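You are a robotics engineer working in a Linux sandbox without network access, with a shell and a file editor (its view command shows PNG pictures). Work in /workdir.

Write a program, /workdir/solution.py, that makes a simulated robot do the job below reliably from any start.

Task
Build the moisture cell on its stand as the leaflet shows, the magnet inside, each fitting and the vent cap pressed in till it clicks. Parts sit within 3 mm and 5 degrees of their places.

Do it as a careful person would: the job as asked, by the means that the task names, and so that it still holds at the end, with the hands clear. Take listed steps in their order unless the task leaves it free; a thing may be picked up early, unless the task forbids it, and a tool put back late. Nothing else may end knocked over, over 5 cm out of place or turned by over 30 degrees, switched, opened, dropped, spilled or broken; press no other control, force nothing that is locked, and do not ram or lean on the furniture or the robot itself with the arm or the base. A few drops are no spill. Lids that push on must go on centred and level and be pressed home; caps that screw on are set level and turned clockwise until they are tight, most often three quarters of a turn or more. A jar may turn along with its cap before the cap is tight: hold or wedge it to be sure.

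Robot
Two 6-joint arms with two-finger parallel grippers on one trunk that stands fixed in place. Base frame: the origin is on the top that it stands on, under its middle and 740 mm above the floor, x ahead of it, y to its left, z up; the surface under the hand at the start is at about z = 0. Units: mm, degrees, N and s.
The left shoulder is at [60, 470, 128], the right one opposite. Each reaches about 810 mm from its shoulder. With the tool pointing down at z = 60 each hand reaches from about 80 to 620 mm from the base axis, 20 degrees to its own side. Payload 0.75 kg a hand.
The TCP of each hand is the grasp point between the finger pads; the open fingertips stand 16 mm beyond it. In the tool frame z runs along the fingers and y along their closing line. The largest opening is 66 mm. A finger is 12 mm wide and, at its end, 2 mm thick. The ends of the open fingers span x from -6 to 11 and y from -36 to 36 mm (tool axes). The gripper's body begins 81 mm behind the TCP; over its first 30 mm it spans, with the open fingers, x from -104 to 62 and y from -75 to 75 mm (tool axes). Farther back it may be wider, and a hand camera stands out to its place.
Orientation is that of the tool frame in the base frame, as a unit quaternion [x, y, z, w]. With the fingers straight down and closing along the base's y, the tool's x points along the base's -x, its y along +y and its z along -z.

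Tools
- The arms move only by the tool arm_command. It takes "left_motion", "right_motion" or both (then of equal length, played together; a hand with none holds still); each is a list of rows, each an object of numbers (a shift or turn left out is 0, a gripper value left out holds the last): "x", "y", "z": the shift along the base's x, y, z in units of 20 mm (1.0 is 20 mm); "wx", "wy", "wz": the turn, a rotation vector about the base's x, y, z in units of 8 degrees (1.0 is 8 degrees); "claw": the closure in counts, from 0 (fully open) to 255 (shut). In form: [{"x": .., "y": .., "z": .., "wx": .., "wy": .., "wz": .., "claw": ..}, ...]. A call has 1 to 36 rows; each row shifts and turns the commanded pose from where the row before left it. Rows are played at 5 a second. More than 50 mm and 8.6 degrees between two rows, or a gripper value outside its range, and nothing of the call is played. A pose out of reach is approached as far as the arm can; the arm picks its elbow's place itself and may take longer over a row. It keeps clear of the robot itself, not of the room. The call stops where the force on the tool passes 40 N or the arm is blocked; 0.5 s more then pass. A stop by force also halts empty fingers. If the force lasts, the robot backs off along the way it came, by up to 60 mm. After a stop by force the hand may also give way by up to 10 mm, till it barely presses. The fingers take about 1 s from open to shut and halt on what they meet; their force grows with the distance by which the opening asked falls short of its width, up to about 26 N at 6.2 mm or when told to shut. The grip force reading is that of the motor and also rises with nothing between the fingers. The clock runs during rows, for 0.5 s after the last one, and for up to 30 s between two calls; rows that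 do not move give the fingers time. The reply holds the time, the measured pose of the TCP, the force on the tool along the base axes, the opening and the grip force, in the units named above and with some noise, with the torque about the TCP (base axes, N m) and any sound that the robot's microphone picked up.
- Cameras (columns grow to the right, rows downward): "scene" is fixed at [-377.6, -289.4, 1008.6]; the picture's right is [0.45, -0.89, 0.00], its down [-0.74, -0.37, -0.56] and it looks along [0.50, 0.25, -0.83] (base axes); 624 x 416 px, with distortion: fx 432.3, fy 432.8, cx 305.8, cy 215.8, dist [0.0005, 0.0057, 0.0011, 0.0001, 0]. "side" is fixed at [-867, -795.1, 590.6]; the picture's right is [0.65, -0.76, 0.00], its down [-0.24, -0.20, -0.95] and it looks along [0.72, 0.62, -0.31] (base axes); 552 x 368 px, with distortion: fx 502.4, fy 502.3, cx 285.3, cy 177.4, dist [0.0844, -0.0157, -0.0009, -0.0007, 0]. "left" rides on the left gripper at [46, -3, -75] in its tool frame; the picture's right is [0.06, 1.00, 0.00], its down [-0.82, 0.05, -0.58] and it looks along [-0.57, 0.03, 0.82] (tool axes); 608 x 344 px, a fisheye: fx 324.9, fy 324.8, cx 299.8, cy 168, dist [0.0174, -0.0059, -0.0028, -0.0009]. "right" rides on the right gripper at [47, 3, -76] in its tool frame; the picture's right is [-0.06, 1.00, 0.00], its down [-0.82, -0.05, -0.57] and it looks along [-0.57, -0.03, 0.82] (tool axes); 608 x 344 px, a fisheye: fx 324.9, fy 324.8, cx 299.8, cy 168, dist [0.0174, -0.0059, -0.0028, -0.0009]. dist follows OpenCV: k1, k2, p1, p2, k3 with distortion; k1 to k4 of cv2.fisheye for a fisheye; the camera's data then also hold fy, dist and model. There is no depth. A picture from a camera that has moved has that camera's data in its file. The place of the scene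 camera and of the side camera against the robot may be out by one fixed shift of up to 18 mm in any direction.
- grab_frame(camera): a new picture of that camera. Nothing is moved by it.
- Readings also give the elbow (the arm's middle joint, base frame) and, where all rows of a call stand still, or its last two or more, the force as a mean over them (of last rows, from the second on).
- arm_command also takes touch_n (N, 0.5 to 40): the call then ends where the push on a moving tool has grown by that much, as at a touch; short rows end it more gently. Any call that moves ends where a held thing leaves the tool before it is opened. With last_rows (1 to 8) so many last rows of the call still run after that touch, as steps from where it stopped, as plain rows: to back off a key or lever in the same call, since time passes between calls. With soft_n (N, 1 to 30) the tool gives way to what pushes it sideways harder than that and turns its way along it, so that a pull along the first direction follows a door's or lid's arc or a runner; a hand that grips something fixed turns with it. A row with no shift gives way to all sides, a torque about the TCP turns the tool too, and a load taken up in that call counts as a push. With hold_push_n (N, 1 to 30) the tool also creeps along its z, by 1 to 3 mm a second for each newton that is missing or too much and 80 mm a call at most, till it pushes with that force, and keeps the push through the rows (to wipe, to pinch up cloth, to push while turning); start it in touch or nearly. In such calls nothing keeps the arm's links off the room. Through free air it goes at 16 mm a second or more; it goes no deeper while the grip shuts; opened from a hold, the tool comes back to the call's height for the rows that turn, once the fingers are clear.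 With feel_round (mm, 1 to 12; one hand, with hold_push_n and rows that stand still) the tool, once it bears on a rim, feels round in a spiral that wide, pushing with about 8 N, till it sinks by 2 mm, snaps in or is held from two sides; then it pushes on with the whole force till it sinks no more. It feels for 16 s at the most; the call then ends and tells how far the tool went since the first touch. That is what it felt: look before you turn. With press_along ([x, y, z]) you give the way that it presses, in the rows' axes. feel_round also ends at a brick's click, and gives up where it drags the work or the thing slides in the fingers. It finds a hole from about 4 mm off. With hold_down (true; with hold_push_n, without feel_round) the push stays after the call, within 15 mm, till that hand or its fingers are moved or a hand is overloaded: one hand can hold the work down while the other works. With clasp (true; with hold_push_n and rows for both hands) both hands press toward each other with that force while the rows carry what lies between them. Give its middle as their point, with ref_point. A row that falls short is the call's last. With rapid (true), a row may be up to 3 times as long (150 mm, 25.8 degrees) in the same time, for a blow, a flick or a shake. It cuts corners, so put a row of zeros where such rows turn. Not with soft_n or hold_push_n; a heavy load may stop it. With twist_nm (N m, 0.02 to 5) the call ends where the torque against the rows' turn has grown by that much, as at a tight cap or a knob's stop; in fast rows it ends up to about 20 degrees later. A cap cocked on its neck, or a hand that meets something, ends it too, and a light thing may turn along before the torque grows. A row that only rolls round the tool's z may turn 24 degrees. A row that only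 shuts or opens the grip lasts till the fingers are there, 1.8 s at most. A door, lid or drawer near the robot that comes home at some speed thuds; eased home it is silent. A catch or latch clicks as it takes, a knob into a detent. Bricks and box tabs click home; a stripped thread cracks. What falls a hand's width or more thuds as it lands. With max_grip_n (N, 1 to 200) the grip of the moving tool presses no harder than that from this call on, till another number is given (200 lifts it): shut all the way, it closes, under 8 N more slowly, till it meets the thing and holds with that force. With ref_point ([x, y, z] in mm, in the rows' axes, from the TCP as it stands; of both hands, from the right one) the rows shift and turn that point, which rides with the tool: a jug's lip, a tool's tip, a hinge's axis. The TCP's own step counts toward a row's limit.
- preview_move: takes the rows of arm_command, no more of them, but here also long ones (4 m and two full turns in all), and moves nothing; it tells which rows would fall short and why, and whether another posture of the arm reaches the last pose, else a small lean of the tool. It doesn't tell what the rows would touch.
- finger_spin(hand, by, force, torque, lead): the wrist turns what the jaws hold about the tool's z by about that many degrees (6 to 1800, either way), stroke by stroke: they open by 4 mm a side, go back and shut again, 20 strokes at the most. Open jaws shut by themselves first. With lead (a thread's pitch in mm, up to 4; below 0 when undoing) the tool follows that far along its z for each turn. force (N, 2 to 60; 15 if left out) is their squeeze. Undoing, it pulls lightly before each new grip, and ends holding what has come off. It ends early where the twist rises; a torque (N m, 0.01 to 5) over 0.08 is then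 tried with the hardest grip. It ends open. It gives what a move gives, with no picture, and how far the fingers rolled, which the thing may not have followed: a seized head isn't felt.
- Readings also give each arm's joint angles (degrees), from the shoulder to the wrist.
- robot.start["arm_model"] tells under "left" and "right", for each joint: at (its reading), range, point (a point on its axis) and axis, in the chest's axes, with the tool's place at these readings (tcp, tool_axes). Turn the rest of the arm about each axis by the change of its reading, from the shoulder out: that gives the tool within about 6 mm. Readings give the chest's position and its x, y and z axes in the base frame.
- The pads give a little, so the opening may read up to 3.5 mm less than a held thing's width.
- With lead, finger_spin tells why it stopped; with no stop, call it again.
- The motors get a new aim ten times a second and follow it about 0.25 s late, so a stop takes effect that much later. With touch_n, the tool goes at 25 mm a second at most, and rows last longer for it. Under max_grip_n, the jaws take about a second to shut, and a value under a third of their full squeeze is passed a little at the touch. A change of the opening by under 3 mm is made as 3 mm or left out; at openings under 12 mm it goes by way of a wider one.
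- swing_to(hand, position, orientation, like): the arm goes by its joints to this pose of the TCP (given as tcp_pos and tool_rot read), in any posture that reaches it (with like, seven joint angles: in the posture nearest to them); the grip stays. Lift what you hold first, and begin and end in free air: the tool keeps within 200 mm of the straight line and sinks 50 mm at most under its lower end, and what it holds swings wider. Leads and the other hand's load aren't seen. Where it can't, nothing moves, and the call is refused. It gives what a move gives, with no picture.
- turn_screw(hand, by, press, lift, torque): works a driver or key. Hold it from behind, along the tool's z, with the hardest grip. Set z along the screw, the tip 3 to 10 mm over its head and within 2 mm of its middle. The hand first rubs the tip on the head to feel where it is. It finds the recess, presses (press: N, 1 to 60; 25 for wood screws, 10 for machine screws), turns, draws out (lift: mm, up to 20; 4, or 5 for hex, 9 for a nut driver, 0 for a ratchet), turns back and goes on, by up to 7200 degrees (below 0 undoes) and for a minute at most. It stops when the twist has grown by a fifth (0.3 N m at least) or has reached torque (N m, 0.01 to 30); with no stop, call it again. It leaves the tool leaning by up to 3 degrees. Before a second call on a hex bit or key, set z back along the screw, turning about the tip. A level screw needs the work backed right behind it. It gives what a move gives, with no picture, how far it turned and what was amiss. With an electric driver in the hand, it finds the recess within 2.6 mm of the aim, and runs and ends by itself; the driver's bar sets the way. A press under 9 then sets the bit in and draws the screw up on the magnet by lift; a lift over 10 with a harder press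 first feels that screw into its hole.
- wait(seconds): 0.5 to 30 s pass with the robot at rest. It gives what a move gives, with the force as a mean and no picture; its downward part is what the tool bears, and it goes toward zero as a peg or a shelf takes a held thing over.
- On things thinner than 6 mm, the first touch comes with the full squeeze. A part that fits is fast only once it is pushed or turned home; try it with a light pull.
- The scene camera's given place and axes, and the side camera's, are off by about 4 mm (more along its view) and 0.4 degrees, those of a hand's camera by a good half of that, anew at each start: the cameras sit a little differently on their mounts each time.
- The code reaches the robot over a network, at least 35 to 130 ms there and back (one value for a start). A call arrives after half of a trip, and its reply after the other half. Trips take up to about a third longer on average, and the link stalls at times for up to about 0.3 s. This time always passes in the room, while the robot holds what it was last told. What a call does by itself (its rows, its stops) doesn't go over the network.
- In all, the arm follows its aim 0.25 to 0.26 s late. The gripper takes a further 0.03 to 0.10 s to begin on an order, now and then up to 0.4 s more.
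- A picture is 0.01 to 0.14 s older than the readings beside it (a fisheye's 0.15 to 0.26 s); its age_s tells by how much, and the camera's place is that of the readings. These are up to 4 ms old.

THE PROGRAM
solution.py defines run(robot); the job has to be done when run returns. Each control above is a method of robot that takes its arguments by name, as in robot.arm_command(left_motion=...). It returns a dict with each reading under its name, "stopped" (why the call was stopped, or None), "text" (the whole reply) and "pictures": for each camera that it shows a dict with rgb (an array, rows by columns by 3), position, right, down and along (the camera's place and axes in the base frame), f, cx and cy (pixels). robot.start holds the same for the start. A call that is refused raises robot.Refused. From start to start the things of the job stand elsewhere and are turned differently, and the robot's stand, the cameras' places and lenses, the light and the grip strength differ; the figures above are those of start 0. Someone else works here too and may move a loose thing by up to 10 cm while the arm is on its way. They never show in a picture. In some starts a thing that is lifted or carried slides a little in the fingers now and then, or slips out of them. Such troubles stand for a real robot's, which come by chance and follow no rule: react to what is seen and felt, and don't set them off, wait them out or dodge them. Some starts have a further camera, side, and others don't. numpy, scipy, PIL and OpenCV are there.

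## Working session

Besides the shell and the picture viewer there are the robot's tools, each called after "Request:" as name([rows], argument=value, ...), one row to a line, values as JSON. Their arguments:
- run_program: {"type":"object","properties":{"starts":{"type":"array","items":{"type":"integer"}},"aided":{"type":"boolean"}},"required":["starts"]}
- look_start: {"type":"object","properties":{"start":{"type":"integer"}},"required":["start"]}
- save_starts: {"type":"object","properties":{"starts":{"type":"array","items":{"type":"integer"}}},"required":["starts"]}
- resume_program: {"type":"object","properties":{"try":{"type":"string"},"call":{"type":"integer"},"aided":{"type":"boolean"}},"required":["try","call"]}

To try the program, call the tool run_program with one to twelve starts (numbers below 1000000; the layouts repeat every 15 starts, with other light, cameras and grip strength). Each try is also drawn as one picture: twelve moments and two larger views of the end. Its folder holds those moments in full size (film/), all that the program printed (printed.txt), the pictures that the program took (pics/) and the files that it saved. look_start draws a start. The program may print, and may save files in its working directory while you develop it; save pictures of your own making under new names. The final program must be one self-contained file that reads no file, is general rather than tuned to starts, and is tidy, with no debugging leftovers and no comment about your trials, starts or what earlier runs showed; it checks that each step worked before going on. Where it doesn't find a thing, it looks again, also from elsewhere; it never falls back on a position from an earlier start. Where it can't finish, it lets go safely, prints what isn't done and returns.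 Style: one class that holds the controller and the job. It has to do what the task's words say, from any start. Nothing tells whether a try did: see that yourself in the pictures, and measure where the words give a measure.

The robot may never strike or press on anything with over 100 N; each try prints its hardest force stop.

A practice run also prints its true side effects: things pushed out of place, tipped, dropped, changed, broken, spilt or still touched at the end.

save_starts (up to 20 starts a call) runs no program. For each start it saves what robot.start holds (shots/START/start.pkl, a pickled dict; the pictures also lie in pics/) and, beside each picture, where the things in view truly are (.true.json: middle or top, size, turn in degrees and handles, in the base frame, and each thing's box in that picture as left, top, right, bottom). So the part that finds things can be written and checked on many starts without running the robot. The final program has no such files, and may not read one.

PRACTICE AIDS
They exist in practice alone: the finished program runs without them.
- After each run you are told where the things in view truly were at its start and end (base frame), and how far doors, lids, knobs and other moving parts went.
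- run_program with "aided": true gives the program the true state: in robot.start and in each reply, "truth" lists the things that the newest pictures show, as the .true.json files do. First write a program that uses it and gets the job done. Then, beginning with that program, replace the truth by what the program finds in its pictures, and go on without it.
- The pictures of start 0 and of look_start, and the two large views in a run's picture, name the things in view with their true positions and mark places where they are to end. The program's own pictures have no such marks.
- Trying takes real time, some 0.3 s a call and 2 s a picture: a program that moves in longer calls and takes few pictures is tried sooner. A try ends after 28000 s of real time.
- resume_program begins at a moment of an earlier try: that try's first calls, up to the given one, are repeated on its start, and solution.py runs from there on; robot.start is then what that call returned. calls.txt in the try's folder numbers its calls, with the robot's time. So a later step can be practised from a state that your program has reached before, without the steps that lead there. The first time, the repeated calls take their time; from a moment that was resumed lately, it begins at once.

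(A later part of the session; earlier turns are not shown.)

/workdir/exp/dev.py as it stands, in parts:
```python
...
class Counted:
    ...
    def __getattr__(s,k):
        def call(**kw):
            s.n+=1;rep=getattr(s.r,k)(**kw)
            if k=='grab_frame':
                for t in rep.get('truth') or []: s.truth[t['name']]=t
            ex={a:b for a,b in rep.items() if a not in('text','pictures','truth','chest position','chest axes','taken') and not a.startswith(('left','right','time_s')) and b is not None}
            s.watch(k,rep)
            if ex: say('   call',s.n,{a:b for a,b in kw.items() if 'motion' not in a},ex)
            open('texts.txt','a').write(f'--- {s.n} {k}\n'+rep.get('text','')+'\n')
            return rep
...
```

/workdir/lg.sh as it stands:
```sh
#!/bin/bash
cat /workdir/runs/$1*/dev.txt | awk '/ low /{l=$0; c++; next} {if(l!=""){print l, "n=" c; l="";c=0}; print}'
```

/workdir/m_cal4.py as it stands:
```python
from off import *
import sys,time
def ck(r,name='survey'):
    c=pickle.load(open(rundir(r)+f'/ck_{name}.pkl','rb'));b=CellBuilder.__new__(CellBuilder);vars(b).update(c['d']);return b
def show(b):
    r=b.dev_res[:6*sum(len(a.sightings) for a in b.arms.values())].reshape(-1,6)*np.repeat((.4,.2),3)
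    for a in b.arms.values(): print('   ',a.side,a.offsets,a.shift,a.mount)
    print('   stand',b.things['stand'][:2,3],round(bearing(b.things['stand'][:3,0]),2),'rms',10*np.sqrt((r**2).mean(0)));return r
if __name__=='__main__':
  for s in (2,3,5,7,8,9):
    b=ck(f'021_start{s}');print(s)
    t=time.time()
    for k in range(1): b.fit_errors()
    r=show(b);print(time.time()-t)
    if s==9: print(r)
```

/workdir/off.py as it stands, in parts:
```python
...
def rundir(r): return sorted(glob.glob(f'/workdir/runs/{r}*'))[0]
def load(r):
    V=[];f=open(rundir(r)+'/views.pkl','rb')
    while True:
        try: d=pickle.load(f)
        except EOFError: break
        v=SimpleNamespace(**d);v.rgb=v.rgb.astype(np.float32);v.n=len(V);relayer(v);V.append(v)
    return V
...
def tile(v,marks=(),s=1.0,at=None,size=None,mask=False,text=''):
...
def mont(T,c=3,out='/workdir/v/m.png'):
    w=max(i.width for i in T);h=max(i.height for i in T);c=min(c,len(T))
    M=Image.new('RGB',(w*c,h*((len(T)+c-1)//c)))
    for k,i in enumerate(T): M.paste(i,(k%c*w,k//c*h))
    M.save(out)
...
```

Request:
run_program(starts=[0,4,6,10,11,12,13,14], aided=true)

```text
start 0: the program ran to its end; ended at 944 s after 506 calls; force stops 0; side effects: none; picture: runs/023_start0/film.png
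truly, at the start (base frame, mm): titration vessel middle [25.0, 120.0, 43.0], turned 48.0 degrees; cell lid middle [127.0, 314.0, 14.0], turned 144.0 degrees; stirring magnet middle [-3.0, -227.0, 4.0], turned -98.0 degrees; septum stopper middle [177.0, -177.0, 96.0], turned 91.0 degrees; dosing tip middle [179.0, -290.0, 78.0], turned 91.0 degrees; drain tip middle [177.0, -214.0, 72.0], turned 91.0 degrees; platinum electrode middle [176.0, -139.0, 85.0], turned 91.0 degrees; drying tube middle [178.0, -252.0, 128.0], turned 91.0 degrees; vent cap middle [247.0, -190.0, 12.0], turned 150.0 degrees; fitting holder middle [177.0, -214.0, 46.0], turned -89.0 degrees; bottle cap middle [725.0, 507.0, 227.0], turned -93.0 degrees; bottle cap middle [734.0, 412.0, 197.0], turned -71.0 degrees; leaflet middle [473.0, 182.0, 133.0], turned -102.0 degrees; reagent bottle middle [725.0, 507.0, 154.0], turned -93.0 degrees; reagent bottle middle [734.0, 412.0, 139.0], turned -71.0 degrees; small parts holder middle [60.0, -225.0, 11.0], turned -90.0 degrees
truly, at the end (base frame, mm): titration vessel middle [154.0, -1.0, 105.0], turned 117.0 degrees; cell lid middle [172.0, -1.0, 154.0], turned -89.0 degrees; stirring magnet middle [152.0, 2.0, 70.0], turned -47.0 degrees; septum stopper middle [155.0, -1.0, 164.0], turned -98.0 degrees; dosing tip middle [138.0, 15.0, 146.0], turned 131.0 degrees; drain tip middle [139.0, -18.0, 140.0], turned -129.0 degrees; platinum electrode middle [171.0, 16.0, 153.0], turned 47.0 degrees; drying tube middle [171.0, -17.0, 196.0], turned 124.0 degrees; vent cap middle [171.0, -17.0, 248.0], turned 35.0 degrees; fitting holder middle [177.0, -214.0, 46.0], turned -89.0 degrees; leaflet middle [473.0, 182.0, 133.0], turned -102.0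 degrees; small parts holder middle [60.0, -225.0, 11.0], turned -90.0 degrees
not done: []

start 4: the program ran to its end; ended at 944 s after 519 calls; force stops 0; side effects: none; picture: runs/023_start4/film.png
truly, at the start (base frame, mm): titration vessel middle [182.0, 51.0, 43.0], turned -141.0 degrees; cell lid middle [56.0, 131.0, 14.0], turned -3.0 degrees; stirring magnet middle [127.0, -215.0, 4.0], turned -37.0 degrees; septum stopper middle [271.0, -306.0, 96.0], turned 69.0 degrees; dosing tip middle [231.0, -412.0, 78.0], turned 69.0 degrees; drain tip middle [258.0, -341.0, 72.0], turned 69.0 degrees; platinum electrode middle [284.0, -271.0, 85.0], turned 69.0 degrees; drying tube middle [244.0, -376.0, 128.0], turned 69.0 degrees; vent cap middle [61.0, -158.0, 12.0], turned -132.0 degrees; fitting holder middle [258.0, -341.0, 46.0], turned -111.0 degrees; bath thermometer middle [240.0, 805.0, 101.0], turned 90.0 degrees; leaflet middle [410.0, 145.0, 133.0], turned -87.0 degrees; bottle cap middle [725.0, 407.0, 227.0], turned -93.0 degrees; small parts holder middle [-1.0, -196.0, 11.0], turned -116.0 degrees
truly, at the end (base frame, mm): titration vessel middle [155.0, -101.0, 105.0], turned -151.0 degrees; cell lid middle [172.0, -101.0, 154.0], turned -89.0 degrees; stirring magnet middle [155.0, -98.0, 70.0], turned -100.0 degrees; septum stopper middle [155.0, -101.0, 164.0], turned -109.0 degrees; dosing tip middle [138.0, -85.0, 146.0], turned 119.0 degrees; drain tip middle [139.0, -118.0, 140.0], turned -129.0 degrees; platinum electrode middle [170.0, -85.0, 153.0], turned 51.0 degrees; drying tube middle [171.0, -117.0, 196.0], turned 130.0 degrees; vent cap middle [171.0, -117.0, 248.0], turned -60.0 degrees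; fitting holder middle [258.0, -341.0, 46.0], turned -111.0 degrees; bath thermometer middle [240.0, 805.0, 101.0], turned 90.0 degrees; leaflet middle [410.0, 145.0, 133.0], turned -87.0 degrees
not done: []

start 6: the program ran to its end; ended at 355 s after 172 calls; force stops 24, the hardest at 66 N; side effects: none; picture: runs/023_start6/film.png
truly, at the start (base frame, mm): titration vessel middle [148.0, 192.0, 43.0], turned 121.0 degrees; cell lid middle [6.0, 208.0, 14.0], turned -90.0 degrees; stirring magnet middle [88.0, -323.0, 4.0], turned 68.0 degrees; septum stopper middle [257.0, -169.0, 96.0], turned 124.0 degrees; dosing tip middle [320.0, -263.0, 78.0], turned 124.0 degrees; drain tip middle [278.0, -200.0, 72.0], turned 124.0 degrees; platinum electrode middle [235.0, -138.0, 85.0], turned 124.0 degrees; drying tube middle [299.0, -231.0, 128.0], turned 124.0 degrees; vent cap middle [20.0, -135.0, 12.0], turned -36.0 degrees; leaflet middle [357.0, 359.0, 133.0], turned -101.0 degrees; fitting holder middle [278.0, -200.0, 46.0], turned -56.0 degrees; small parts holder middle [77.0, -280.0, 11.0], turned -119.0 degrees; bottle cap middle [725.0, 507.0, 227.0], turned -93.0 degrees
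truly, at the end (base frame, mm): titration vessel middle [156.0, -1.0, 105.0], turned 113.0 degrees; cell lid middle [6.0, 208.0, 14.0], turned -90.0 degrees; stirring magnet middle [96.0, -327.0, 4.0], turned 66.0 degrees; septum stopper middle [257.0, -169.0, 96.0], turned 124.0 degrees; dosing tip middle [320.0, -263.0, 78.0], turned 124.0 degrees; drain tip middle [278.0, -200.0, 72.0], turned 124.0 degrees; platinum electrode middle [235.0, -138.0, 85.0], turned 124.0 degrees; drying tube middle [299.0, -231.0, 128.0], turned 124.0 degrees; vent cap middle [20.0, -135.0, 12.0], turned -36.0 degrees; small parts holder middle [78.0, -281.0, 11.0], turned -119.0 degrees; fitting holder middle [278.0, -200.0, 46.0], turned -56.0 degrees; leaflet middle [357.0, 359.0, 133.0], turned -101.0 degrees
not done: ['magnet', 'lid', 'septum stopper', 'dosing tip', 'drain tip', 'platinum electrode', 'drying tube', 'vent cap']

start 10: the program ran to its end; ended at 968 s after 541 calls; force stops 1, the hardest at 40 N; side effects: none; picture: runs/023_start10/film.png
truly, at the start (base frame, mm): titration vessel middle [206.0, 239.0, 43.0], turned -3.0 degrees; cell lid middle [59.0, 262.0, 14.0], turned 3.0 degrees; stirring magnet middle [2.0, -328.0, 4.0], turned -16.0 degrees; septum stopper middle [144.0, -107.0, 96.0], turned 87.0 degrees; dosing tip middle [137.0, -220.0, 78.0], turned 87.0 degrees; drain tip middle [141.0, -144.0, 72.0], turned 87.0 degrees; platinum electrode middle [146.0, -69.0, 85.0], turned 87.0 degrees; drying tube middle [139.0, -182.0, 128.0], turned 87.0 degrees; vent cap middle [270.0, -96.0, 12.0], turned 118.0 degrees; leaflet middle [420.0, 293.0, 133.0], turned -102.0 degrees; fitting holder middle [141.0, -144.0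, 46.0], turned -93.0 degrees; bottle cap middle [734.0, 512.0, 197.0], turned -71.0 degrees; bottle cap middle [725.0, 607.0, 227.0], turned -93.0 degrees; reagent bottle middle [734.0, 512.0, 139.0], turned -71.0 degrees; reagent bottle middle [725.0, 607.0, 154.0], turned -93.0 degrees; small parts holder middle [60.0, -125.0, 11.0], turned -90.0 degrees
truly, at the end (base frame, mm): titration vessel middle [154.0, 100.0, 105.0], turned -14.0 degrees; cell lid middle [172.0, 101.0, 154.0], turned -91.0 degrees; stirring magnet middle [149.0, 103.0, 70.0], turned 82.0 degrees; septum stopper middle [154.0, 101.0, 164.0], turned 102.0 degrees; dosing tip middle [138.0, 118.0, 146.0], turned 127.0 degrees; drain tip middle [138.0, 85.0, 140.0], turned -149.0 degrees; platinum electrode middle [171.0, 117.0, 153.0], turned 0.0 degrees; drying tube middle [170.0, 85.0, 196.0], turned 90.0 degrees; vent cap middle [170.0, 85.0, 248.0], turned 138.0 degrees; leaflet middle [420.0, 293.0, 133.0], turned -102.0 degrees; fitting holder middle [141.0, -144.0, 46.0], turned -94.0 degrees
not done: []

start 11: the program ran to its end; ended at 249 s after 117 calls; force stops 0; side effects: cell flea is still touched; picture: runs/023_start11/film.png
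truly, at the start (base frame, mm): titration vessel middle [157.0, 168.0, 43.0], turned -180.0 degrees; cell lid middle [191.0, 340.0, 14.0], turned -5.0 degrees; stirring magnet middle [227.0, -125.0, 4.0], turned -10.0 degrees; septum stopper middle [284.0, -263.0, 96.0], turned 66.0 degrees; dosing tip middle [239.0, -367.0, 78.0], turned 66.0 degrees; drain tip middle [269.0, -297.0, 72.0], turned 66.0 degrees; platinum electrode middle [299.0, -228.0, 85.0], turned 66.0 degrees; drying tube middle [254.0, -332.0, 128.0], turned 66.0 degrees; vent cap middle [234.0, -86.0, 12.0], turned -71.0 degrees; fitting holder middle [269.0, -297.0, 46.0], turned -114.0 degrees; bottle cap middle [725.0, 507.0, 227.0], turned -93.0 degrees; bottle cap middle [734.0, 412.0, 197.0], turned -71.0 degrees; reagent bottle middle [725.0, 507.0, 154.0], turned -93.0 degrees; leaflet middle [414.0, 169.0, 133.0], turned -81.0 degrees; reagent bottle middle [734.0, 412.0, 139.0], turned -71.0 degrees
truly, at the end (base frame, mm): titration vessel middle [155.0, 0.0, 105.0], turned 173.0 degrees; cell lid middle [191.0, 340.0, 14.0], turned -5.0 degrees; stirring magnet middle [210.0, -140.0, 20.0], turned -10.0 degrees; septum stopper middle [284.0, -263.0, 96.0], turned 66.0 degrees; dosing tip middle [239.0, -367.0, 78.0], turned 66.0 degrees; drain tip middle [269.0, -297.0, 72.0], turned 66.0 degrees; platinum electrode middle [299.0, -228.0, 85.0], turned 66.0 degrees; drying tube middle [254.0, -332.0, 128.0], turned 66.0 degrees; vent cap middle [234.0, -86.0, 12.0], turned -71.0 degrees; fitting holder middle [269.0, -297.0, 46.0], turned -114.0 degrees; small parts holder middle [60.0, -225.0, 11.0], turned -90.0 degrees; leaflet middle [414.0, 169.0, 133.0], turned -81.0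 degrees
not done: ['magnet', 'lid', 'septum stopper', 'dosing tip', 'drain tip', 'platinum electrode', 'drying tube', 'vent cap']

start 12: the program ran to its end; ended at 947 s after 544 calls; force stops 0; side effects: none; picture: runs/023_start12/film.png
truly, at the start (base frame, mm): titration vessel middle [220.0, 287.0, 43.0], turned 105.0 degrees; cell lid middle [18.0, 287.0, 14.0], turned -97.0 degrees; stirring magnet middle [122.0, -171.0, 4.0], turned -111.0 degrees; septum stopper middle [237.0, -169.0, 96.0], turned 129.0 degrees; dosing tip middle [308.0, -257.0, 78.0], turned 129.0 degrees; drain tip middle [260.0, -198.0, 72.0], turned 129.0 degrees; platinum electrode middle [213.0, -139.0, 85.0], turned 129.0 degrees; drying tube middle [284.0, -227.0, 128.0], turned 129.0 degrees; vent cap middle [56.0, -242.0, 12.0], turned 92.0 degrees; fitting holder middle [260.0, -198.0, 46.0], turned -51.0 degrees; leaflet middle [446.0, 258.0, 133.0], turned -107.0 degrees; small parts holder middle [60.0, -125.0, 11.0], turned -90.0 degrees
truly, at the end (base frame, mm): titration vessel middle [154.0, 100.0, 105.0], turned 79.0 degrees; cell lid middle [172.0, 100.0, 154.0], turned -90.0 degrees; stirring magnet middle [159.0, 86.0, 70.0], turned 40.0 degrees; septum stopper middle [155.0, 100.0, 164.0], turned -100.0 degrees; dosing tip middle [139.0, 117.0, 146.0], turned 100.0 degrees; drain tip middle [139.0, 84.0, 140.0], turned -148.0 degrees; platinum electrode middle [171.0, 117.0, 153.0], turned 27.0 degrees; drying tube middle [171.0, 84.0, 196.0], turned 170.0 degrees; vent cap middle [171.0, 84.0, 248.0], turned -55.0 degrees; leaflet middle [446.0, 258.0, 133.0], turned -107.0 degrees; fitting holder middle [260.0, -198.0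, 46.0], turned -51.0 degrees
not done: []

start 13: the program ran to its end; ended at 323 s after 192 calls; force stops 0; side effects: cell flea is still touched; cell vessel is still touched; picture: runs/023_start13/film.png
truly, at the start (base frame, mm): titration vessel middle [196.0, 165.0, 43.0], turned 122.0 degrees; cell lid middle [114.0, 313.0, 14.0], turned -90.0 degrees; stirring magnet middle [38.0, -115.0, 4.0], turned -1.0 degrees; septum stopper middle [257.0, -258.0, 96.0], turned 77.0 degrees; dosing tip middle [232.0, -369.0, 78.0], turned 77.0 degrees; drain tip middle [249.0, -295.0, 72.0], turned 77.0 degrees; platinum electrode middle [266.0, -221.0, 85.0], turned 77.0 degrees; drying tube middle [240.0, -332.0, 128.0], turned 77.0 degrees; vent cap middle [187.0, -81.0, 12.0], turned 108.0 degrees; fitting holder middle [249.0, -295.0, 46.0], turned -103.0 degrees; bottle cap middle [725.0, 507.0, 227.0], turned -93.0 degrees; leaflet middle [421.0, 201.0, 133.0], turned -104.0 degrees; bottle cap middle [734.0, 412.0, 197.0], turned -71.0 degrees; reagent bottle middle [725.0, 507.0, 154.0], turned -93.0 degrees; reagent bottle middle [734.0, 412.0, 139.0], turned -71.0 degrees; bottle cap middle [734.0, 749.0, 227.0], turned -74.0 degrees
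truly, at the end (base frame, mm): titration vessel middle [155.0, -1.0, 105.0], turned 113.0 degrees; cell lid middle [114.0, 313.0, 14.0], turned -90.0 degrees; stirring magnet middle [158.0, 4.0, 122.0], turned -29.0 degrees; septum stopper middle [257.0, -258.0, 96.0], turned 77.0 degrees; dosing tip middle [232.0, -369.0, 78.0], turned 77.0 degrees; drain tip middle [249.0, -295.0, 72.0], turned 77.0 degrees; platinum electrode middle [266.0, -221.0, 85.0], turned 77.0 degrees; drying tube middle [240.0, -332.0, 128.0], turned 77.0 degrees; vent cap middle [187.0, -81.0, 12.0], turned 108.0 degrees; small parts holder middle [72.0, -189.0, 11.0], turned -79.0 degrees; fitting holder middle [249.0, -295.0, 46.0], turned -103.0 degrees; leaflet middle [421.0, 201.0, 133.0], turned -104.0 degrees
not done: ['magnet', 'lid', 'septum stopper', 'dosing tip', 'drain tip', 'platinum electrode', 'drying tube', 'vent cap']

start 14: the program ran to its end; ended at 984 s after 536 calls; force stops 0; side effects: none; picture: runs/023_start14/film.png
truly, at the start (base frame, mm): titration vessel middle [21.0, 241.0, 43.0], turned -177.0 degrees; cell lid middle [228.0, 442.0, 14.0], turned -6.0 degrees; stirring magnet middle [390.0, -85.0, 4.0], turned -42.0 degrees; septum stopper middle [192.0, -102.0, 96.0], turned 79.0 degrees; dosing tip middle [171.0, -212.0, 78.0], turned 79.0 degrees; drain tip middle [185.0, -138.0, 72.0], turned 79.0 degrees; platinum electrode middle [200.0, -64.0, 85.0], turned 79.0 degrees; drying tube middle [178.0, -175.0, 128.0], turned 79.0 degrees; vent cap middle [138.0, 192.0, 12.0], turned -141.0 degrees; fitting holder middle [185.0, -138.0, 46.0], turned -101.0 degrees; leaflet middle [449.0, 393.0, 133.0], turned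 -97.0 degrees; small parts holder middle [60.0, -125.0, 11.0], turned -90.0 degrees
truly, at the end (base frame, mm): titration vessel middle [154.0, 100.0, 105.0], turned -146.0 degrees; cell lid middle [172.0, 100.0, 154.0], turned -90.0 degrees; stirring magnet middle [157.0, 102.0, 70.0], turned 61.0 degrees; septum stopper middle [154.0, 100.0, 164.0], turned 109.0 degrees; dosing tip middle [138.0, 117.0, 146.0], turned 120.0 degrees; drain tip middle [138.0, 84.0, 140.0], turned -149.0 degrees; platinum electrode middle [171.0, 117.0, 153.0], turned -11.0 degrees; drying tube middle [170.0, 84.0, 196.0], turned 91.0 degrees; vent cap middle [171.0, 84.0, 248.0], turned -114.0 degrees; leaflet middle [449.0, 393.0, 133.0], turned -97.0 degrees; fitting holder middle [185.0, -138.0, 46.0], turned -101.0 degrees
not done: []
```

```bash
cd /workdir; for s in 6 11 13; do echo "=========== $s"; ./lg.sh 023_start$s | grep -v "push " | cut -c1-200 | awk '{k=$1 $3 $4; if(k==p && $1=="call"){n++; next} if(n){print "   (+" n " similar)"; n=0}; p=k; print}' | head -75; done
```

```text
=========== 6
cal left 9 9 q [-0.0 -0.5  0.4 -2.5  0.4  1.2] sh [-0.0  0.0  0.5] mt [ 2.5  0.7 -1.7  0.3 -0.1 -0.1] rms [ 2.1  2.1  3.8  1.3  2.3  0.7] stand [146.0  -4.9] -0.52 fing [ 0.8  0.7 -0.4] 0.93 real 34.2
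cal right 9 9 q [ 1.2  0.2 -0.2 -2.0 -0.8 -1.7] sh [-0.5 -2.5 -0.2] mt [-0.7  0.6  2.7  0.1  0.2  0.1] rms [ 2.4  3.4  4.9  1.3  2.0  1.2] stand [153.7  -1.0] 0.34 fing [ 0.5 -0.5 -0.6] 0.75 real 82.1
leaflet [ 258.0  376.0]
  candidates rack [(2.2, [278.0, -201.0, 1.0]), (2.2, [278.0, -201.0, 1.0]), (2.2, [278.0, -201.0, 1.0]), (2.2, [278.0, -201.0, 1.0])]
  candidates vessel [(5.1, [145.0, 191.0, 1.0]), (-0.4, [46.0, 13.0, -0.0]), (-1.6, [28.0, -46.0, -0.0]), (-2.1, [40.0, -37.0, 0.0])]
  candidates lid [(3.2, [-14.0, 206.0, -0.0])]
  candidates magnet [(3.5, [89.0, -326.0, 4.0]), (1.7, [92.0, -313.0, 15.0]), (1.6, [94.0, -309.0, 15.0]), (0.7, [12.0, -136.0, 16.0])]
  candidates vent cap [(4.5, [20.0, -137.0, 7.0]), (3.9, [20.0, -137.0, 7.0]), (3.9, [20.0, -137.0, 7.0]), (0.0, [307.0, 570.0, 8.0])]
== checkpoint survey 57 t 136.4 real 197.14
  sight vessel [ 0.5  0.0  1.3] match 1.0 sight 1.0 view 27
  sight vessel [ 0.0  0.1  0.0] match 1.0 sight 1.0 view 28
  confirm vessel [ 145.7  190.9    2.4] 0 1.0
plan vessel left 60.8 [-81.7  -5.5 122.7   2.5  62.5  -2.0] lean 0.0 5.7
  sight vessel [-0.1  0.6 -0.2] match 0.99 sight 0.63 view 29
  grip miss [ 0.5  1.9 -0.3 -0.2 -0.0 -0.1] moved [ 0.2  0.1 -0.2 -0.1 -0.2 -0.0] op 3.8
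      T 79 vessel true-believed [ 0.6  1.6 -2.2] tilt 1 bel 0.04
  load 30 [-0.2  0.9 -1.2 -0.1  0.2  0.0] 0.66 0.49
       low [-2.2 -7.7  5.4] [-0.5 -6.6  3.3] n=10
== checkpoint vessel 94 t 201.3 real 236.9
  sight magnet [-0.0  1.3  0.3] match 0.93 sight 1.0 view 32
  sight magnet [-0.1 -0.6 -0.1] match 0.97 sight 1.0 view 33
  confirm magnet [  89.3 -324.8    5.4] 68 0.95
plan magnet right 52.4 [ 74.8 -12.8 149.8   4.1  55.6   8.6] lean 12.0 8
  sight magnet [ 0.2  0.3  0.1] match 1.0 sight 1.0 view 34
   call 104 {} {'stopped': 'stopped in row 7 (right hand): the force on the tool passed its limit at 46 N (the readings are from after the stop); the commanded pose is now the measured one', 'stops so
   (+5 similar)
   call 110 {} {'stops so far': '6, the hardest at 51 N'}
  grip miss [ 0.3 -0.1 -9.8  0.2 -0.2  0.0] moved [-0.2  1.3 -0.1 -0.1 -0.1 -0.3] op 0.0
   call 111 {} {'stops so far': '6, the hardest at 51 N'}
   (+3 similar)
  sight magnet [ 1.4 -1.2  0.4] match 1.0 sight 1.0 view 35
   call 116 {} {'stops so far': '6, the hardest at 51 N'}
  sight magnet [ 1.9 -1.4  0.2] match 1.0 sight 1.0 view 36
  confirm magnet [  91.4 -324.5    0.8] 62 0.92
plan magnet right 50.05 [ 72.9 -11.8 150.1   5.0  54.2  11.6] lean 12.0 8
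   call 118 {} {'stops so far': '6, the hardest at 51 N'}
   (+1 similar)
  sight magnet [-0.1 -0.8  1.5] match 1.0 sight 1.0 view 37
   call 121 {} {'stops so far': '6, the hardest at 51 N'}
   (+2 similar)
   call 124 {} {'stopped': 'stopped in row 6 (right hand): the force on the tool passed its limit at 53 N (the readings are from after the stop); the commanded pose is now the measured one', 'stops so
   (+5 similar)
      T MOVED 130 arm_command small parts holder [  78.0 -280.0   11.0] -> [  81.0 -283.0   11.0] tilt 0 yaw -116.0
   call 130 {} {'stops so far': '12, the hardest at 55 N'}
  grip miss [ -1.0   0.5 -13.0  -0.4  -0.5  -0.3] moved [-0.5  1.7 -0.2 -0.4 -0.1 -0.0] op 0.0
   call 131 {} {'stops so far': '12, the hardest at 55 N'}
   (+3 similar)
  sight magnet [ 2.9 -1.4  0.1] match 0.7 sight 1.0 view 38
   call 136 {} {'stops so far': '12, the hardest at 55 N'}
  sight magnet [-0.1 -0.0  0.2] match 1.0 sight 1.0 view 39
  confirm magnet [  94.1 -326.8    3.0] 65 0.85
plan magnet right 51.2 [ 72.5 -12.5 150.2   4.3  54.9   9.4] lean 12.0 8
   call 138 {} {'stops so far': '12, the hardest at 55 N'}
   (+1 similar)
  sight magnet [ 0.2  0.1  0.4] match 1.0 sight 1.0 view 40
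   call 141 {} {'stops so far': '12, the hardest at 55 N'}
   (+2 similar)
   call 144 {} {'stopped': 'stopped in row 6 (right hand): the force on the tool passed its limit at 50 N (the readings are from after the stop); the commanded pose is now the measured one', 'stops so
   (+5 similar)
      T MOVED 150 arm_command magnet [  92.0 -325.0    4.0] -> [  96.0 -327.0    4.0] tilt 0 yaw 66.0
   call 150 {} {'stops so far': '18, the hardest at 57 N'}
  grip miss [ -0.7   0.5 -11.7  -0.1  -0.5  -0.6] moved [ 0.1  1.1 -0.4 -0.4 -0.1  0.3] op 0.0
   call 151 {} {'stops so far': '18, the hardest at 57 N'}
   (+3 similar)
  sight magnet [ 2.9 -1.1  0.7] match 1.0 sight 1.0 view 41
   call 156 {} {'stops so far': '18, the hardest at 57 N'}
  sight magnet [ 1.3 -1.3  0.0] match 1.0 sight 1.0 view 42
  confirm magnet [  97.6 -326.8   -0.2] 67 0.97
plan magnet right 49.63 [ 72.0 -11.6 150.2   3.7  54.1   7.3] lean 12.0 8
   call 158 {} {'stops so far': '18, the hardest at 57 N'}
   (+1 similar)
  sight magnet [-0.6 -0.8  1.4] match 1.0 sight 1.0 view 43
   call 161 {} {'stops so far': '18, the hardest at 57 N'}
   (+2 similar)
   call 164 {} {'stopped': 'stopped in row 5 (right hand): the force on the tool passed its limit at 49 N (the readings are from after the stop); the commanded pose is now the measured one', 'stops so
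=========== 11
cal left 9 9 q [-0.0  0.2  0.0  0.7 -0.3 -1.8] sh [-0.0  0.0 -0.1] mt [ 1.6  3.2  0.2  0.0  0.2  0.1] rms [ 1.5  3.4  3.4  1.1  1.5  1.1] stand [158.0  -0.1] 0.38 fing [ 0.6  1.5 -0.4] 0.84 real 32.83
cal right 9 9 q [ 0.0  0.8 -0.2  1.6 -2.0  2.1] sh [-0.1 -1.5  0.9] mt [ 1.2  0.1  1.1  0.1 -0.3 -0.2] rms [ 3.5  4.1  5.8  1.4  1.9  1.2] stand [ 160.5    1.9] 0.67 fing [ 0.9  0.4 -1.0] 0.78 real 78
leaflet [ 324.0  157.0]
  candidates rack [(2.4, [278.0, -296.0, 0.0]), (2.2, [278.0, -295.0, 1.0]), (2.2, [277.0, -295.0, 1.0]), (2.2, [277.0, -295.0, 1.0])]
  candidates vessel [(5.4, [161.0, 170.0, 1.0]), (-0.2, [48.0, 15.0, 0.0]), (-0.3, [49.0, -15.0, -0.0]), (-2.3, [33.0, -50.0, -0.0])]
  candidates lid [(2.3, [192.0, 326.0, 1.0]), (1.8, [192.0, 326.0, 1.0])]
  candidates magnet [(6.3, [233.0, -123.0, 5.0]), (2.1, [229.0, -116.0, 15.0]), (1.6, [199.0, 417.0, 16.0]), (0.1, [239.0, -82.0, 16.0])]
  candidates vent cap [(4.5, [240.0, -84.0, 8.0]), (3.9, [240.0, -84.0, 8.0]), (3.9, [240.0, -84.0, 8.0]), (0.0, [198.0, 398.0, 9.0])]
== checkpoint survey 57 t 136.2 real 201.47
  sight vessel [ 0.1 -0.2  1.5] match 1.0 sight 1.0 view 27
  sight vessel [ 0.1  0.1 -0.0] match 1.0 sight 1.0 view 28
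  confirm vessel [ 160.7  170.2    2.6] -4 1.0
plan vessel left 60.92 [-78.8  -1.5 117.6  -0.7  64.0  -2.9] lean 0.0 5.7
  sight vessel [-0.2  0.0 -0.1] match 1.0 sight 0.56 view 29
  grip miss [-0.1 -0.5 -0.3  0.1 -0.2 -0.1] moved [ 0.1  0.6  0.5 -0.3  0.1  0.2] op 5.1
      T 74 vessel true-believed [-6.0 -3.3 -2.4] tilt 1 bel 0.19
  load 30 [-0.3 -0.6 -0.5  0.1  0.2  0.0] 0.7 0.43
       low [-4.4  1.2 20.1] [-0.3 -4.9  5.2] n=11
== checkpoint vessel 95 t 203.3 real 248.5
  sight magnet [-1.6 -0.9 -0.2] match 1.0 sight 1.0 view 32
  sight magnet [ 0.1  1.3 -0.1] match 1.0 sight 1.0 view 33
  confirm magnet [ 231.4 -122.2    0.3] 171 0.88
plan magnet right 35.97 [ 63.9  17.9 108.6  -1.6  54.9 -19.4] lean 0.0 30
  sight magnet [-0.3  0.6  0.7] match 0.93 sight 1.0 view 34
      T MOVED 116 arm_command magnet [ 227.0 -125.0    4.0] -> [ 223.0 -125.0    4.0] tilt 0 yaw -10.0
  grip miss [-1.2 -2.4 -2.2  0.4 -0.4  0.1] moved [-0.3  6.8  0.3 -0.8  0.2  0.2] op 28.9
=========== 13
cal left 9 9 q [-0.0  0.1 -0.0  0.9 -0.2 -0.4] sh [-0.0 -0.0  0.7] mt [ 0.9  0.2  6.3 -0.0  0.2  0.1] rms [ 2.6  3.4  5.4  0.7  7.0  1.4] stand [ 158.7    0.9] 0.25 fing [ 1.8  0.7 -2.0] 0.72 real 34.
cal right 9 9 q [-0.6 -0.1  0.2  1.1  0.6 -2.3] sh [ 0.3 -0.8  0.4] mt [-2.0 -0.1 -0.5  0.1  0.1  0.1] rms [ 2.1  3.4  4.8  1.1  5.0  1.3] stand [ 154.1    0.9] -0.28 fing [ 0.5 -0.4 -0.3] 0.76 real 8
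leaflet [ 330.0  226.0]
  candidates rack [(2.1, [247.0, -295.0, 0.0]), (2.1, [247.0, -295.0, 0.0]), (2.1, [247.0, -295.0, 0.0]), (2.1, [247.0, -295.0, 0.0])]
  candidates vessel [(4.5, [196.0, 166.0, 1.0]), (0.1, [44.0, -13.0, 0.0]), (-1.3, [29.0, -44.0, 0.0]), (-1.9, [42.0, -36.0, -0.0])]
  candidates lid [(1.8, [98.0, 314.0, 0.0]), (1.0, [98.0, 314.0, 0.0])]
  candidates magnet [(4.6, [36.0, -114.0, 5.0]), (0.1, [38.0, -119.0, 15.0]), (-0.0, [288.0, 15.0, 16.0]), (-0.0, [189.0, -58.0, 4.0])]
  candidates vent cap [(4.8, [186.0, -81.0, 7.0]), (0.0, [167.0, 315.0, 9.0]), (-0.0, [243.0, -191.0, 7.0]), (-1.7, [200.0, 148.0, 8.0])]
== checkpoint survey 57 t 135.6 real 210.33
  sight vessel [-0.0  0.2  1.5] match 1.0 sight 1.0 view 27
  sight vessel [-0.0 -0.7 -0.3] match 1.0 sight 1.0 view 28
  confirm vessel [ 196.1  166.1    1.9] -3 1.0
plan vessel left 60.92 [-72.1   1.0 115.0  -0.9  64.2   0.4] lean 0.0 5.7
  sight vessel [ 0.0  0.1  0.3] match 1.0 sight 0.56 view 29
      T MOVED 75 arm_command vessel [ 196.0  165.0   43.0] -> [ 199.0  167.0   43.0] tilt 0 yaw 123.0
  grip miss [ 0.1  2.0  0.7 -0.0 -0.2 -0.2] moved [-0.1  0.6  0.4 -0.2 -0.0  0.2] op 5.1
      T 79 vessel true-believed [ 0.5 -0.4 -3.2] tilt 0 bel 0.11
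  load 30 [-0.2  0.7  0.0 -0.1  0.2  0.0] 0.62 0.44
       low [ -5.4 -16.2  26.3] [-0.5 -7.4  8.5] n=12
== checkpoint vessel 101 t 209.0 real 262.13
  sight magnet [ 0.2  0.2  0.2] match 1.0 sight 1.0 view 32
  sight magnet [-0.3 -0.4  0.3] match 1.0 sight 1.0 view 33
  confirm magnet [  36.7 -114.7    6.1] 179 1.0
plan magnet right 35.75 [ 95.7   2.3 135.3  -8.6  17.9  14.8] lean 24.0 30
  sight magnet [-0.5 -0.7  0.2] match 1.0 sight 1.0 view 34
  grip miss [-0.3 -0.2  0.7 -0.1 -0.5 -0.0] moved [ 0.1 -0.1  0.8 -0.2  0.2  0.0] op 28.9
      T 117 magnet true-believed [ 2.3  1.0 -1.6] tilt 180 bel 0.09
  load 35 [ 0.0 -0.2  0.9 -0.0  0.2  0.1] 0.83 0.6
       low [   3.6   20.0  106.1] [-0.6  3.8  9.8] n=5
  BLOCKED 10.61
      T 126 magnet true-believed [ 1.7  0.8 -0.6] tilt 180 bel 0.25
  load 36 [ 0.0 -0.1  1.2 -0.0  0.2  0.2] 0.83 0.6
       low [   9.7   19.9  116.8] [ 1.4  0.1  9.4] n=5
  BLOCKED 11.68
      T 137 magnet true-believed [ 1.4  0.9 -0.9] tilt 180 bel 0.11
  load 37 [ 0.0 -0.1  0.7 -0.0  0.1  0.1] 0.78 0.6
       low [   4.2   19.3  103.2] [-0.1  2.8 10.9] n=6
  BLOCKED 10.32
      T 148 magnet true-believed [ 1.4  0.7 -1.7] tilt 180 bel 0.25
  load 38 [ 0.0  0.2  0.5 -0.0  0.2  0.2] 0.83 0.6
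       low [  13.7   21.2  108.1] [  1.1   0.9  11.2] n=5
  BLOCKED 10.81
      T 157 magnet true-believed [ 1.4  0.9 -1.5] tilt 180 bel 0.17
  load 39 [ 0.0 -0.1  0.8 -0.0  0.1  0.1] 0.72 0.6
       low [ -0.0  15.8 109.9] [  1.2   0.9  10.4] n=5
  BLOCKED 10.99
      T 168 magnet true-believed [ 2.4  0.9 -1.3] tilt 180 bel 0.14
  load 40 [ 0.0 -0.0  0.9 -0.0  0.2  0.2] 0.83 0.6
       low [   6.9   16.6  122.9] [  0.9   2.0  11.4] n=5
  BLOCKED 12.29
      T 179 magnet true-believed [ 1.7  0.6 -1.4] tilt 180 bel 0.36
  load 41 [ 0.0 -0.3  1.0 -0.0  0.1  0.1] 0.67 0.6
       low [  7.6  10.5  97.0] [  0.9   0.8  11.3] n=7
  BLOCKED 9.7
```

```bash
cd /workdir && for s in 0 4 10 12 14; do echo "=========== $s"; ./lg.sh 023_start$s | grep  "MOVED\|BLOCKED\|stopped\|true-bel" | cut -c1-170 | sed 's/^ *//;s/true-believed//' ; done
```

```text
=========== 0
T 76 vessel  [ 2.2 -1.3 -2.6] tilt 1 bel 0.33
T 109 magnet  [ 3.2 -0.3 -1.4] tilt 0 bel 0.08
T 145 lid  [ 2.1 -1.1  0.1] tilt 1 bel 0.77
T 159 lid  [ 2.0 -1.9 -1.1] tilt 1 bel 0.34
T 194 septum stopper  [ 3.2  1.1 -0.3] tilt 0 bel 0.04
T 242 dosing tip  [ 3.3  0.1 -0.3] tilt 0 bel 0.11
T 256 dosing tip  [ 3.7  0.1  0.7] tilt 0 bel 0.27
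T 306 drain tip  [ 3.1  0.5  0.4] tilt 1 bel 0.68
T 322 drain tip  [ 2.8  1.0  0.0] tilt 0 bel 0.2
T 372 platinum electrode  [ 2.3 -0.7  0.3] tilt 0 bel 0.27
T 382 platinum electrode  [ 2.9 -0.6 -0.3] tilt 0 bel 0.2
T 426 drying tube  [ 3.0 -3.2  0.7] tilt 0 bel 0.34
T 476 vent cap  [ 2.6 -0.9  0.3] tilt 1 bel 0.81
T MOVED 504 arm_command vent cap [173.0 -20.0 248.0] -> [171.0 -17.0 248.0] tilt 0 yaw 35.0
=========== 4
T 82 vessel  [-4.0  2.1 -2.8] tilt 1 bel 0.16
T 118 magnet  [-3.7  2.2 -1.8] tilt 0 bel 0.18
T MOVED 131 arm_command vessel [ 154.0 -104.0  107.0] -> [ 155.0 -101.0  105.0] tilt 0 yaw -151.0
T 150 lid  [-4.1  0.3 -1.0] tilt 0 bel 0.88
T 169 lid  [-3.4 -0.7 -0.8] tilt 2 bel 0.68
T 207 septum stopper  [-3.2  1.0 -0.1] tilt 0 bel 0.41
T 257 dosing tip  [-2.3  0.4  0.7] tilt 0 bel 0.09
T 273 dosing tip  [-2.8  0.5 -0.1] tilt 0 bel 0.13
T 322 drain tip  [-3.2  1.3 -1.2] tilt 1 bel 0.35
T 335 drain tip  [-2.7  0.9 -1.0] tilt 0 bel 0.14
T 383 platinum electrode  [-4.5 -0.3 -0.7] tilt 0 bel 0.33
T 395 platinum electrode  [-5.0  0.5 -0.6] tilt 0 bel 0.44
T 447 drying tube  [-3.4  0.6 -0.2] tilt 0 bel 0.06
T 495 vent cap  [-3.6  0.3 -0.1] tilt 0 bel 0.14
=========== 10
T 73 vessel  [ 2.7  0.8 -2.4] tilt 1 bel 0.16
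T 111 magnet  [ 5.6  3.3 -3.1] tilt 1 bel 0.11
T 142 lid  [ 4.2  2.2  0.3] tilt 1 bel 0.76
T 154 lid  [ 3.3  1.6 -0.1] tilt 0 bel 0.25
T 191 septum stopper  [ 4.7  0.4 -2.8] tilt 2 bel 0.05
call 220 {} {'stopped': 'stopped in row 3 (left hand): the force on the tool passed its limit at 40 N (the readings are from after the stop); the commanded pose is now
T 245 dosing tip  [ 4.2  2.0  0.8] tilt 1 bel 0.85
T 256 dosing tip  [ 5.1  2.4  0.6] tilt 1 bel 0.36
T 312 drain tip  [ 3.8  1.9  0.0] tilt 0 bel 0.22
T 321 drain tip  [ 4.5  1.5  1.1] tilt 0 bel 0.27
T 372 platinum electrode  [ 4.1  0.6 -0.8] tilt 1 bel 0.77
T 390 platinum electrode  [ 4.1  0.8 -0.7] tilt 0 bel 0.14
T MOVED 426 arm_command dosing tip [ 139.0  119.0  146.0] -> [ 138.0  116.0  146.0] tilt 0 yaw 128.0
T 445 drying tube  [ 4.0  4.9  0.3] tilt 1 bel 0.34
T 508 vent cap  [ 4.1  3.2 -0.6] tilt 0 bel 0.45
=========== 12
T 79 vessel  [ 0.5 -3.8 -2.1] tilt 1 bel 0.22
T 117 magnet  [ 1.3 -0.5 -2.7] tilt 1 bel 0.29
T MOVED 136 arm_command lid [  18.0  287.0   14.0] -> [  94.0  236.0   14.0] tilt 0 yaw -94.0
T 161 lid  [ 0.9 -3.0 -0.4] tilt 0 bel 0.17
T 174 lid  [ 0.2 -2.1 -0.3] tilt 0 bel 0.2
T 207 septum stopper  [ 1.0 -0.6 -0.6] tilt 1 bel 0.35
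T 255 dosing tip  [ 1.9 -1.7 -0.9] tilt 0 bel 0.5
T 270 dosing tip  [ 1.2 -1.3 -0.7] tilt 1 bel 0.2
T 324 drain tip  [ 1.5 -0.7  0.6] tilt 0 bel 0.24
T 339 drain tip  [ 1.3 -0.4  0.5] tilt 0 bel 0.29
T 400 platinum electrode  [ 1.7 -2.0 -0.5] tilt 1 bel 0.72
T 411 platinum electrode  [ 1.8 -2.2 -0.3] tilt 0 bel 0.37
T 464 drying tube  [ 1.6 -1.5 -1.6] tilt 1 bel 0.12
T 519 vent cap  [ 1.3  0.5 -0.9] tilt 1 bel 0.58
T MOVED 541 arm_command vent cap [ 172.0   81.0  248.0] -> [ 171.0   84.0  248.0] tilt 0 yaw -55.0
=========== 14
T 75 vessel  [-1.2 -0.8 -2.1] tilt 1 bel 0.48
T 107 magnet  [-0.6  3.0 -1.3] tilt 1 bel 0.18
T 142 lid  [-1.2  3.7 -0.9] tilt 0 bel 0.05
T 152 lid  [-1.8  2.9 -0.6] tilt 0 bel 0.23
T 192 septum stopper  [-1.0  2.1 -1.3] tilt 0 bel 0.5
T 240 dosing tip  [-0.8  2.6 -0.9] tilt 0 bel 0.42
T 254 dosing tip  [-1.2  3.4 -0.8] tilt 0 bel 0.19
T 309 drain tip  [ 0.7  3.8 -0.7] tilt 1 bel 0.66
T 323 drain tip  [ 0.0  4.0 -0.4] tilt 0 bel 0.08
T 378 platinum electrode  [-0.7  1.4 -0.9] tilt 1 bel 0.62
T 393 platinum electrode  [-1.5  2.1 -0.3] tilt 0 bel 0.34
T 448 drying tube  [ 0.9  4.1 -0.2] tilt 1 bel 0.05
T 499 vent cap  [ 0.8  0.7 -0.6] tilt 2 bel 1.64
```

```bash
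cd /workdir && python3 - <<'E'
from off import *
T=[]
for s,idx in ((6,(32,33,34)),(11,(32,33,34)),(13,(32,34,35))):
    V=load(f'023_start{s}');T+=[tile(V[i],s=.9) for i in idx]
mont(T,3)
E
```

```text
(no output)
```

View /workdir/v/m.png

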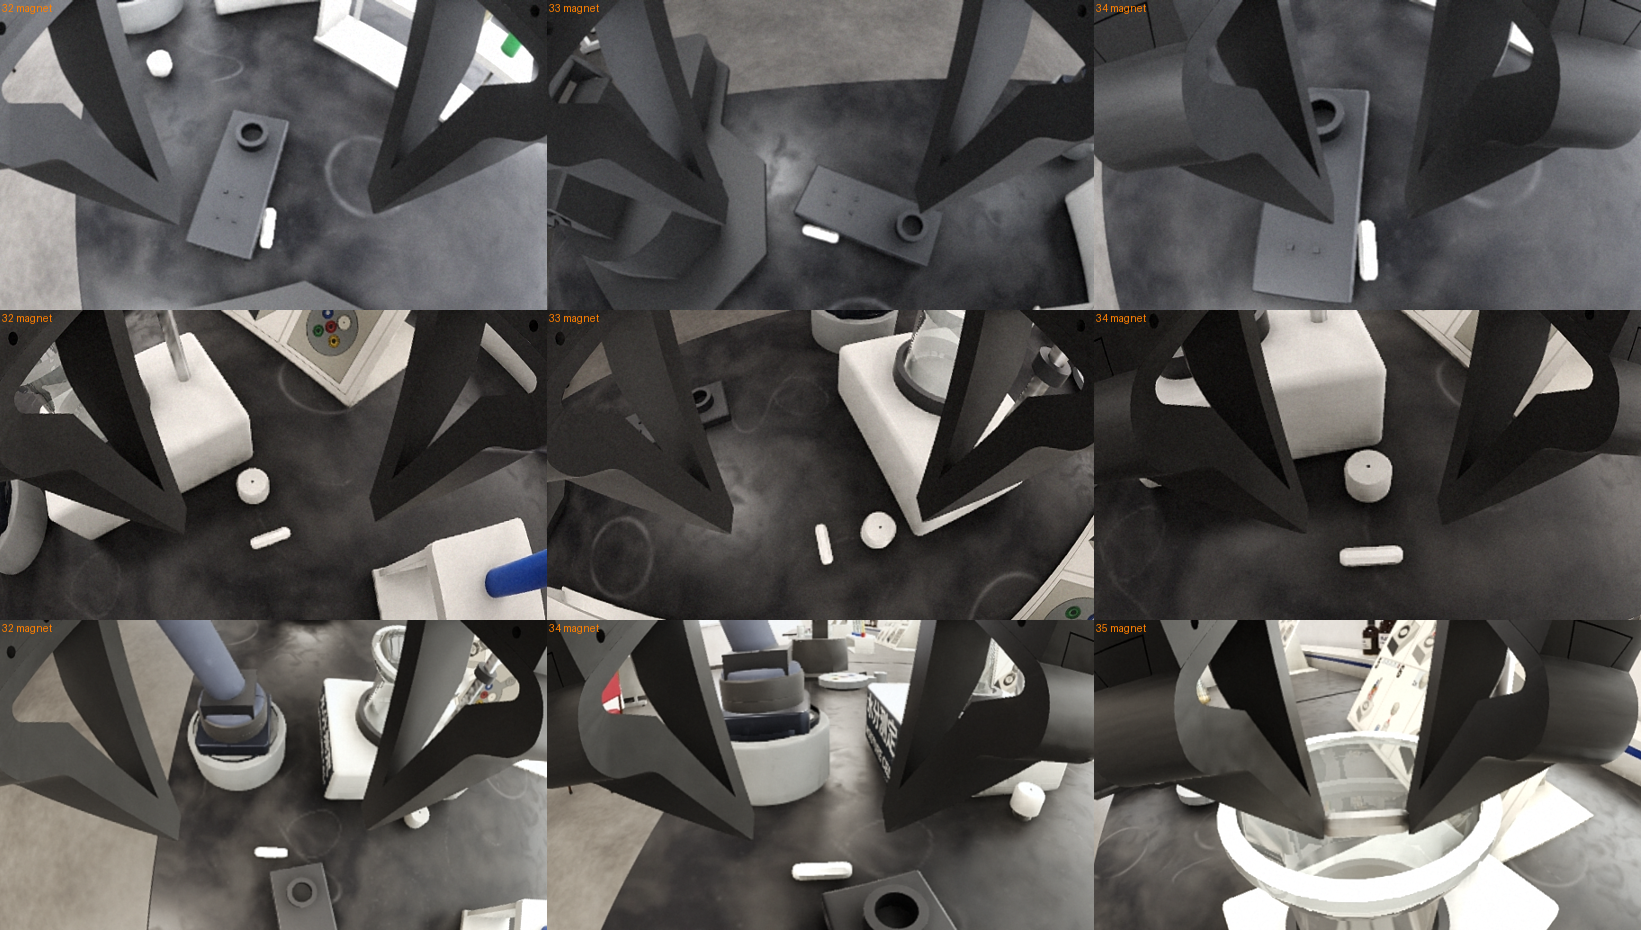

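```bash
cd /workdir && sed -i "s/'taken')/'taken','stops so far')/" exp/dev.py && ./lg.sh 023_start10 | grep -A32 "checkpoint lid" | grep -v "stops so far': '1, the hardest at 40 N'}$" | cut -c1-180; ./lg.sh 023_start4 | grep -B3 "checkpoint vessel"; python3 - <<'E'
from m_cal4 import *
for s in (0,4,10,12,14):
    b=ck(f'023_start{s}','vent cap');print([a.lag for a in b.arms.values()])
import re
for s in (0,4,10,12,14):
    L=open(rundir(f'023_start{s}')+'/dev.txt').read().split('\n');o=[]
    for i,l in enumerate(L):
        if l.startswith('plan'): o.append('\n   '+l[5:9])
        if l.startswith('  load') and 'magn' not in o[-1]: o.append('('+' '.join(l.split('[')[1].split()[:3])+')')
    print(s,' '.join(o).replace('\n   ','| '))
E
```

```text
== checkpoint lid 167 t 350.1 real 338.23
  sight rack [ 0.7 -0.2  1.2] match 0.96 sight 0.87 view 43
  sight rack [-1.8  0.9 -1.1] match 0.87 sight 0.81 view 44
  confirm rack [ 141.2 -146.8    3.6] -93 0.79
plan septum stopper left 50.03 [-83.1  40.1  51.8   2.0  71.6  11.5] lean 15.0 16.0
  sight septum stopper [-2.1  2.4 -1.8] match 0.87 sight 1.0 view 45
  grip miss [-0.3 -0.9 -0.1  0.2  0.2 -0.2] moved [-0.3 -0.1 -0.0  0.1 -0.1 -0.0] op 14.8
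      T 191 septum stopper true-believed [ 4.7  0.4 -2.8] tilt 2 bel 0.05
  load 46 [-0.6  0.1 -0.5  0.7  0.1 -0.0] 0.83 0.58
  cell 46 [-0.4  0.2  0.8 -0.0  0.0 -0.1] 0.84 0.73
       low [-2.4 -8.9  6.0] [-0.7 -0.5  3.5] n=11
press left [-78.6   5.9  89.3   5.2  82.9  -2.2] 0.0
  cell 47 [ 0.2 -1.5 -0.3 -0.0  0.0  0.9] 0.86 0.65
       low [ 1.8 -5.1 54.3] [ 0.7  0.3  8.0] n=4
   call 215 {} {'heard': 'snap'}
       low [ 3.0 -2.1 42.8] [ 1.4 -2.9 13.2] n=2
       push 12 [ 151.0   98.6  181.2] [  1.2   0.4  19.4]
       push 19 [ 151.1   98.5  181.2] [ 0.7 -2.2 31.3]
       push 26 [ 150.9   98.6  181.1] [ 0.4 -0.7 34.8]
   call 220 {} {'stopped': 'stopped in row 3 (left hand): the force on the tool passed its limit at 40 N (the readings are from after the stop); the commanded pose is now the measu
       push 32 [ 151.3   99.0  181.4] [ 0.2  1.3 -0.3]
== checkpoint septum stopper 222 t 447.4 real 402.34
  sight rack [ 0.3  0.0 -0.6] match 0.98 sight 0.84 view 48
  sight rack [ 0.1 -0.1 -1.4] match 0.89 sight 0.87 view 49
  confirm rack [ 141.5 -146.8    1.7] -93 0.91
plan dosing tip right 42.13 [ 58.9 -36.5 150.2  30.7  35.8 -50.8] lean 38.0 16.0
      T 82 vessel true-believed [-4.0  2.1 -2.8] tilt 1 bel 0.16
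  load 30 [ 0.2  1.2 -1.7 -0.2  0.2  0.0] 0.68 0.52
       low [-8.7  7.8  4.9] [-0.6  0.0  5.3] n=8
== checkpoint vessel 100 t 223.2 real 256.31
[array([-0.1, -0.3,  1.2, -0.0, -1.8,  0.1]), array([-0.3,  0.3, -0.8, -0.0,  0.4, -0.2])]
[array([ 0.2,  0.1, -0.4,  0.2,  0.3,  0.1]), array([ 0.0, -0.0, -0.4, -0.5,  0.0, -0.3])]
[array([-0.2,  0.2,  0.7,  0.1, -0.1, -0.5]), array([ 1.1, -0.5,  0.2, -1.0, -0.1,  1.3])]
[array([ 0.1,  0.1,  0.2, -0.3, -0.1, -0.0]), array([ 0.1,  0.4, -1.2, -0.5,  0.1,  0.3])]
[array([-0.5, -0.0,  0.2,  1.0, -0.2,  0.1]), array([ 1.6,  0.0,  0.1, -1.2, -1.1,  1.3])]
0 | vess (0.1 1.0 0.5) | magn | lid  (-0.5 0.7 1.4) (-0.2 -0.2 0.3) | sept (1.4 0.2 1.0) | dosi (0.5 0.2 1.0) (0.6 0.2 1.5) | drai (-0.0 0.2 1.4) (-0.1 0.3 1.4) | plat (1.4 -0.8 1.9) (1.1 -0.5 1.7) | dryi (-0.1 -0.6 -0.8) | vent (0.1 -0.7 0.9)
4 | vess (0.2 1.2 -1.7) | magn | lid  (-0.1 1.2 0.4) (-0.0 0.7 -0.4) | sept (0.2 -0.2 0.1) | dosi (2.8 0.5 -1.7) (0.8 0.0 0.4) | drai (-0.1 -0.0 0.7) (-0.2 -0.5 0.9) | plat (1.8 -1.0 1.4) (1.6 -1.3 1.5) | dryi (-0.9 -0.4 0.5) | vent (0.4 0.5 1.4)
10 | vess (-0.2 -0.4 -1.8) | magn | lid  (0.0 0.4 0.6) (-0.1 0.2 -0.1) | sept (-0.6 0.1 -0.5) | dosi (2.1 0.1 1.8) (1.4 0.0 1.4) | drai (-1.1 -1.0 2.2) (-1.3 -0.9 2.4) | plat (0.1 -0.6 1.9) (0.6 -0.2 0.4) | dryi (-0.6 1.6 1.1) | vent (1.7 -0.5 -0.9)
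12 | vess (0.7 -1.1 -1.5) | magn | lid  | lid  (0.1 -0.1 -0.2) (-0.3 -0.1 0.2) | sept (0.3 0.1 0.7) | dosi (1.2 -0.1 -0.1) (1.0 0.1 0.1) | drai (-1.1 -0.1 1.6) (-0.9 -0.4 1.3) | plat (-1.3 0.8 0.5) (-0.2 0.6 -0.3) | dryi (0.2 -0.6 -0.7) | vent (-0.2 -0.2 0.6)
14 | vess (-0.9 -0.9 -2.1) | magn | lid  (0.1 0.8 0.0) (-0.5 0.1 -0.2) | sept (-0.6 -0.2 -0.5) | dosi (0.4 -0.3 1.0) (0.6 -0.6 1.2) | drai (-0.6 0.4 1.2) (-0.6 0.5 1.4) | plat (-0.5 -0.5 0.6) (0.3 -0.5 -0.0) | dryi (-0.7 0.0 1.4) | vent (0.0 -0.2 0.1)
```

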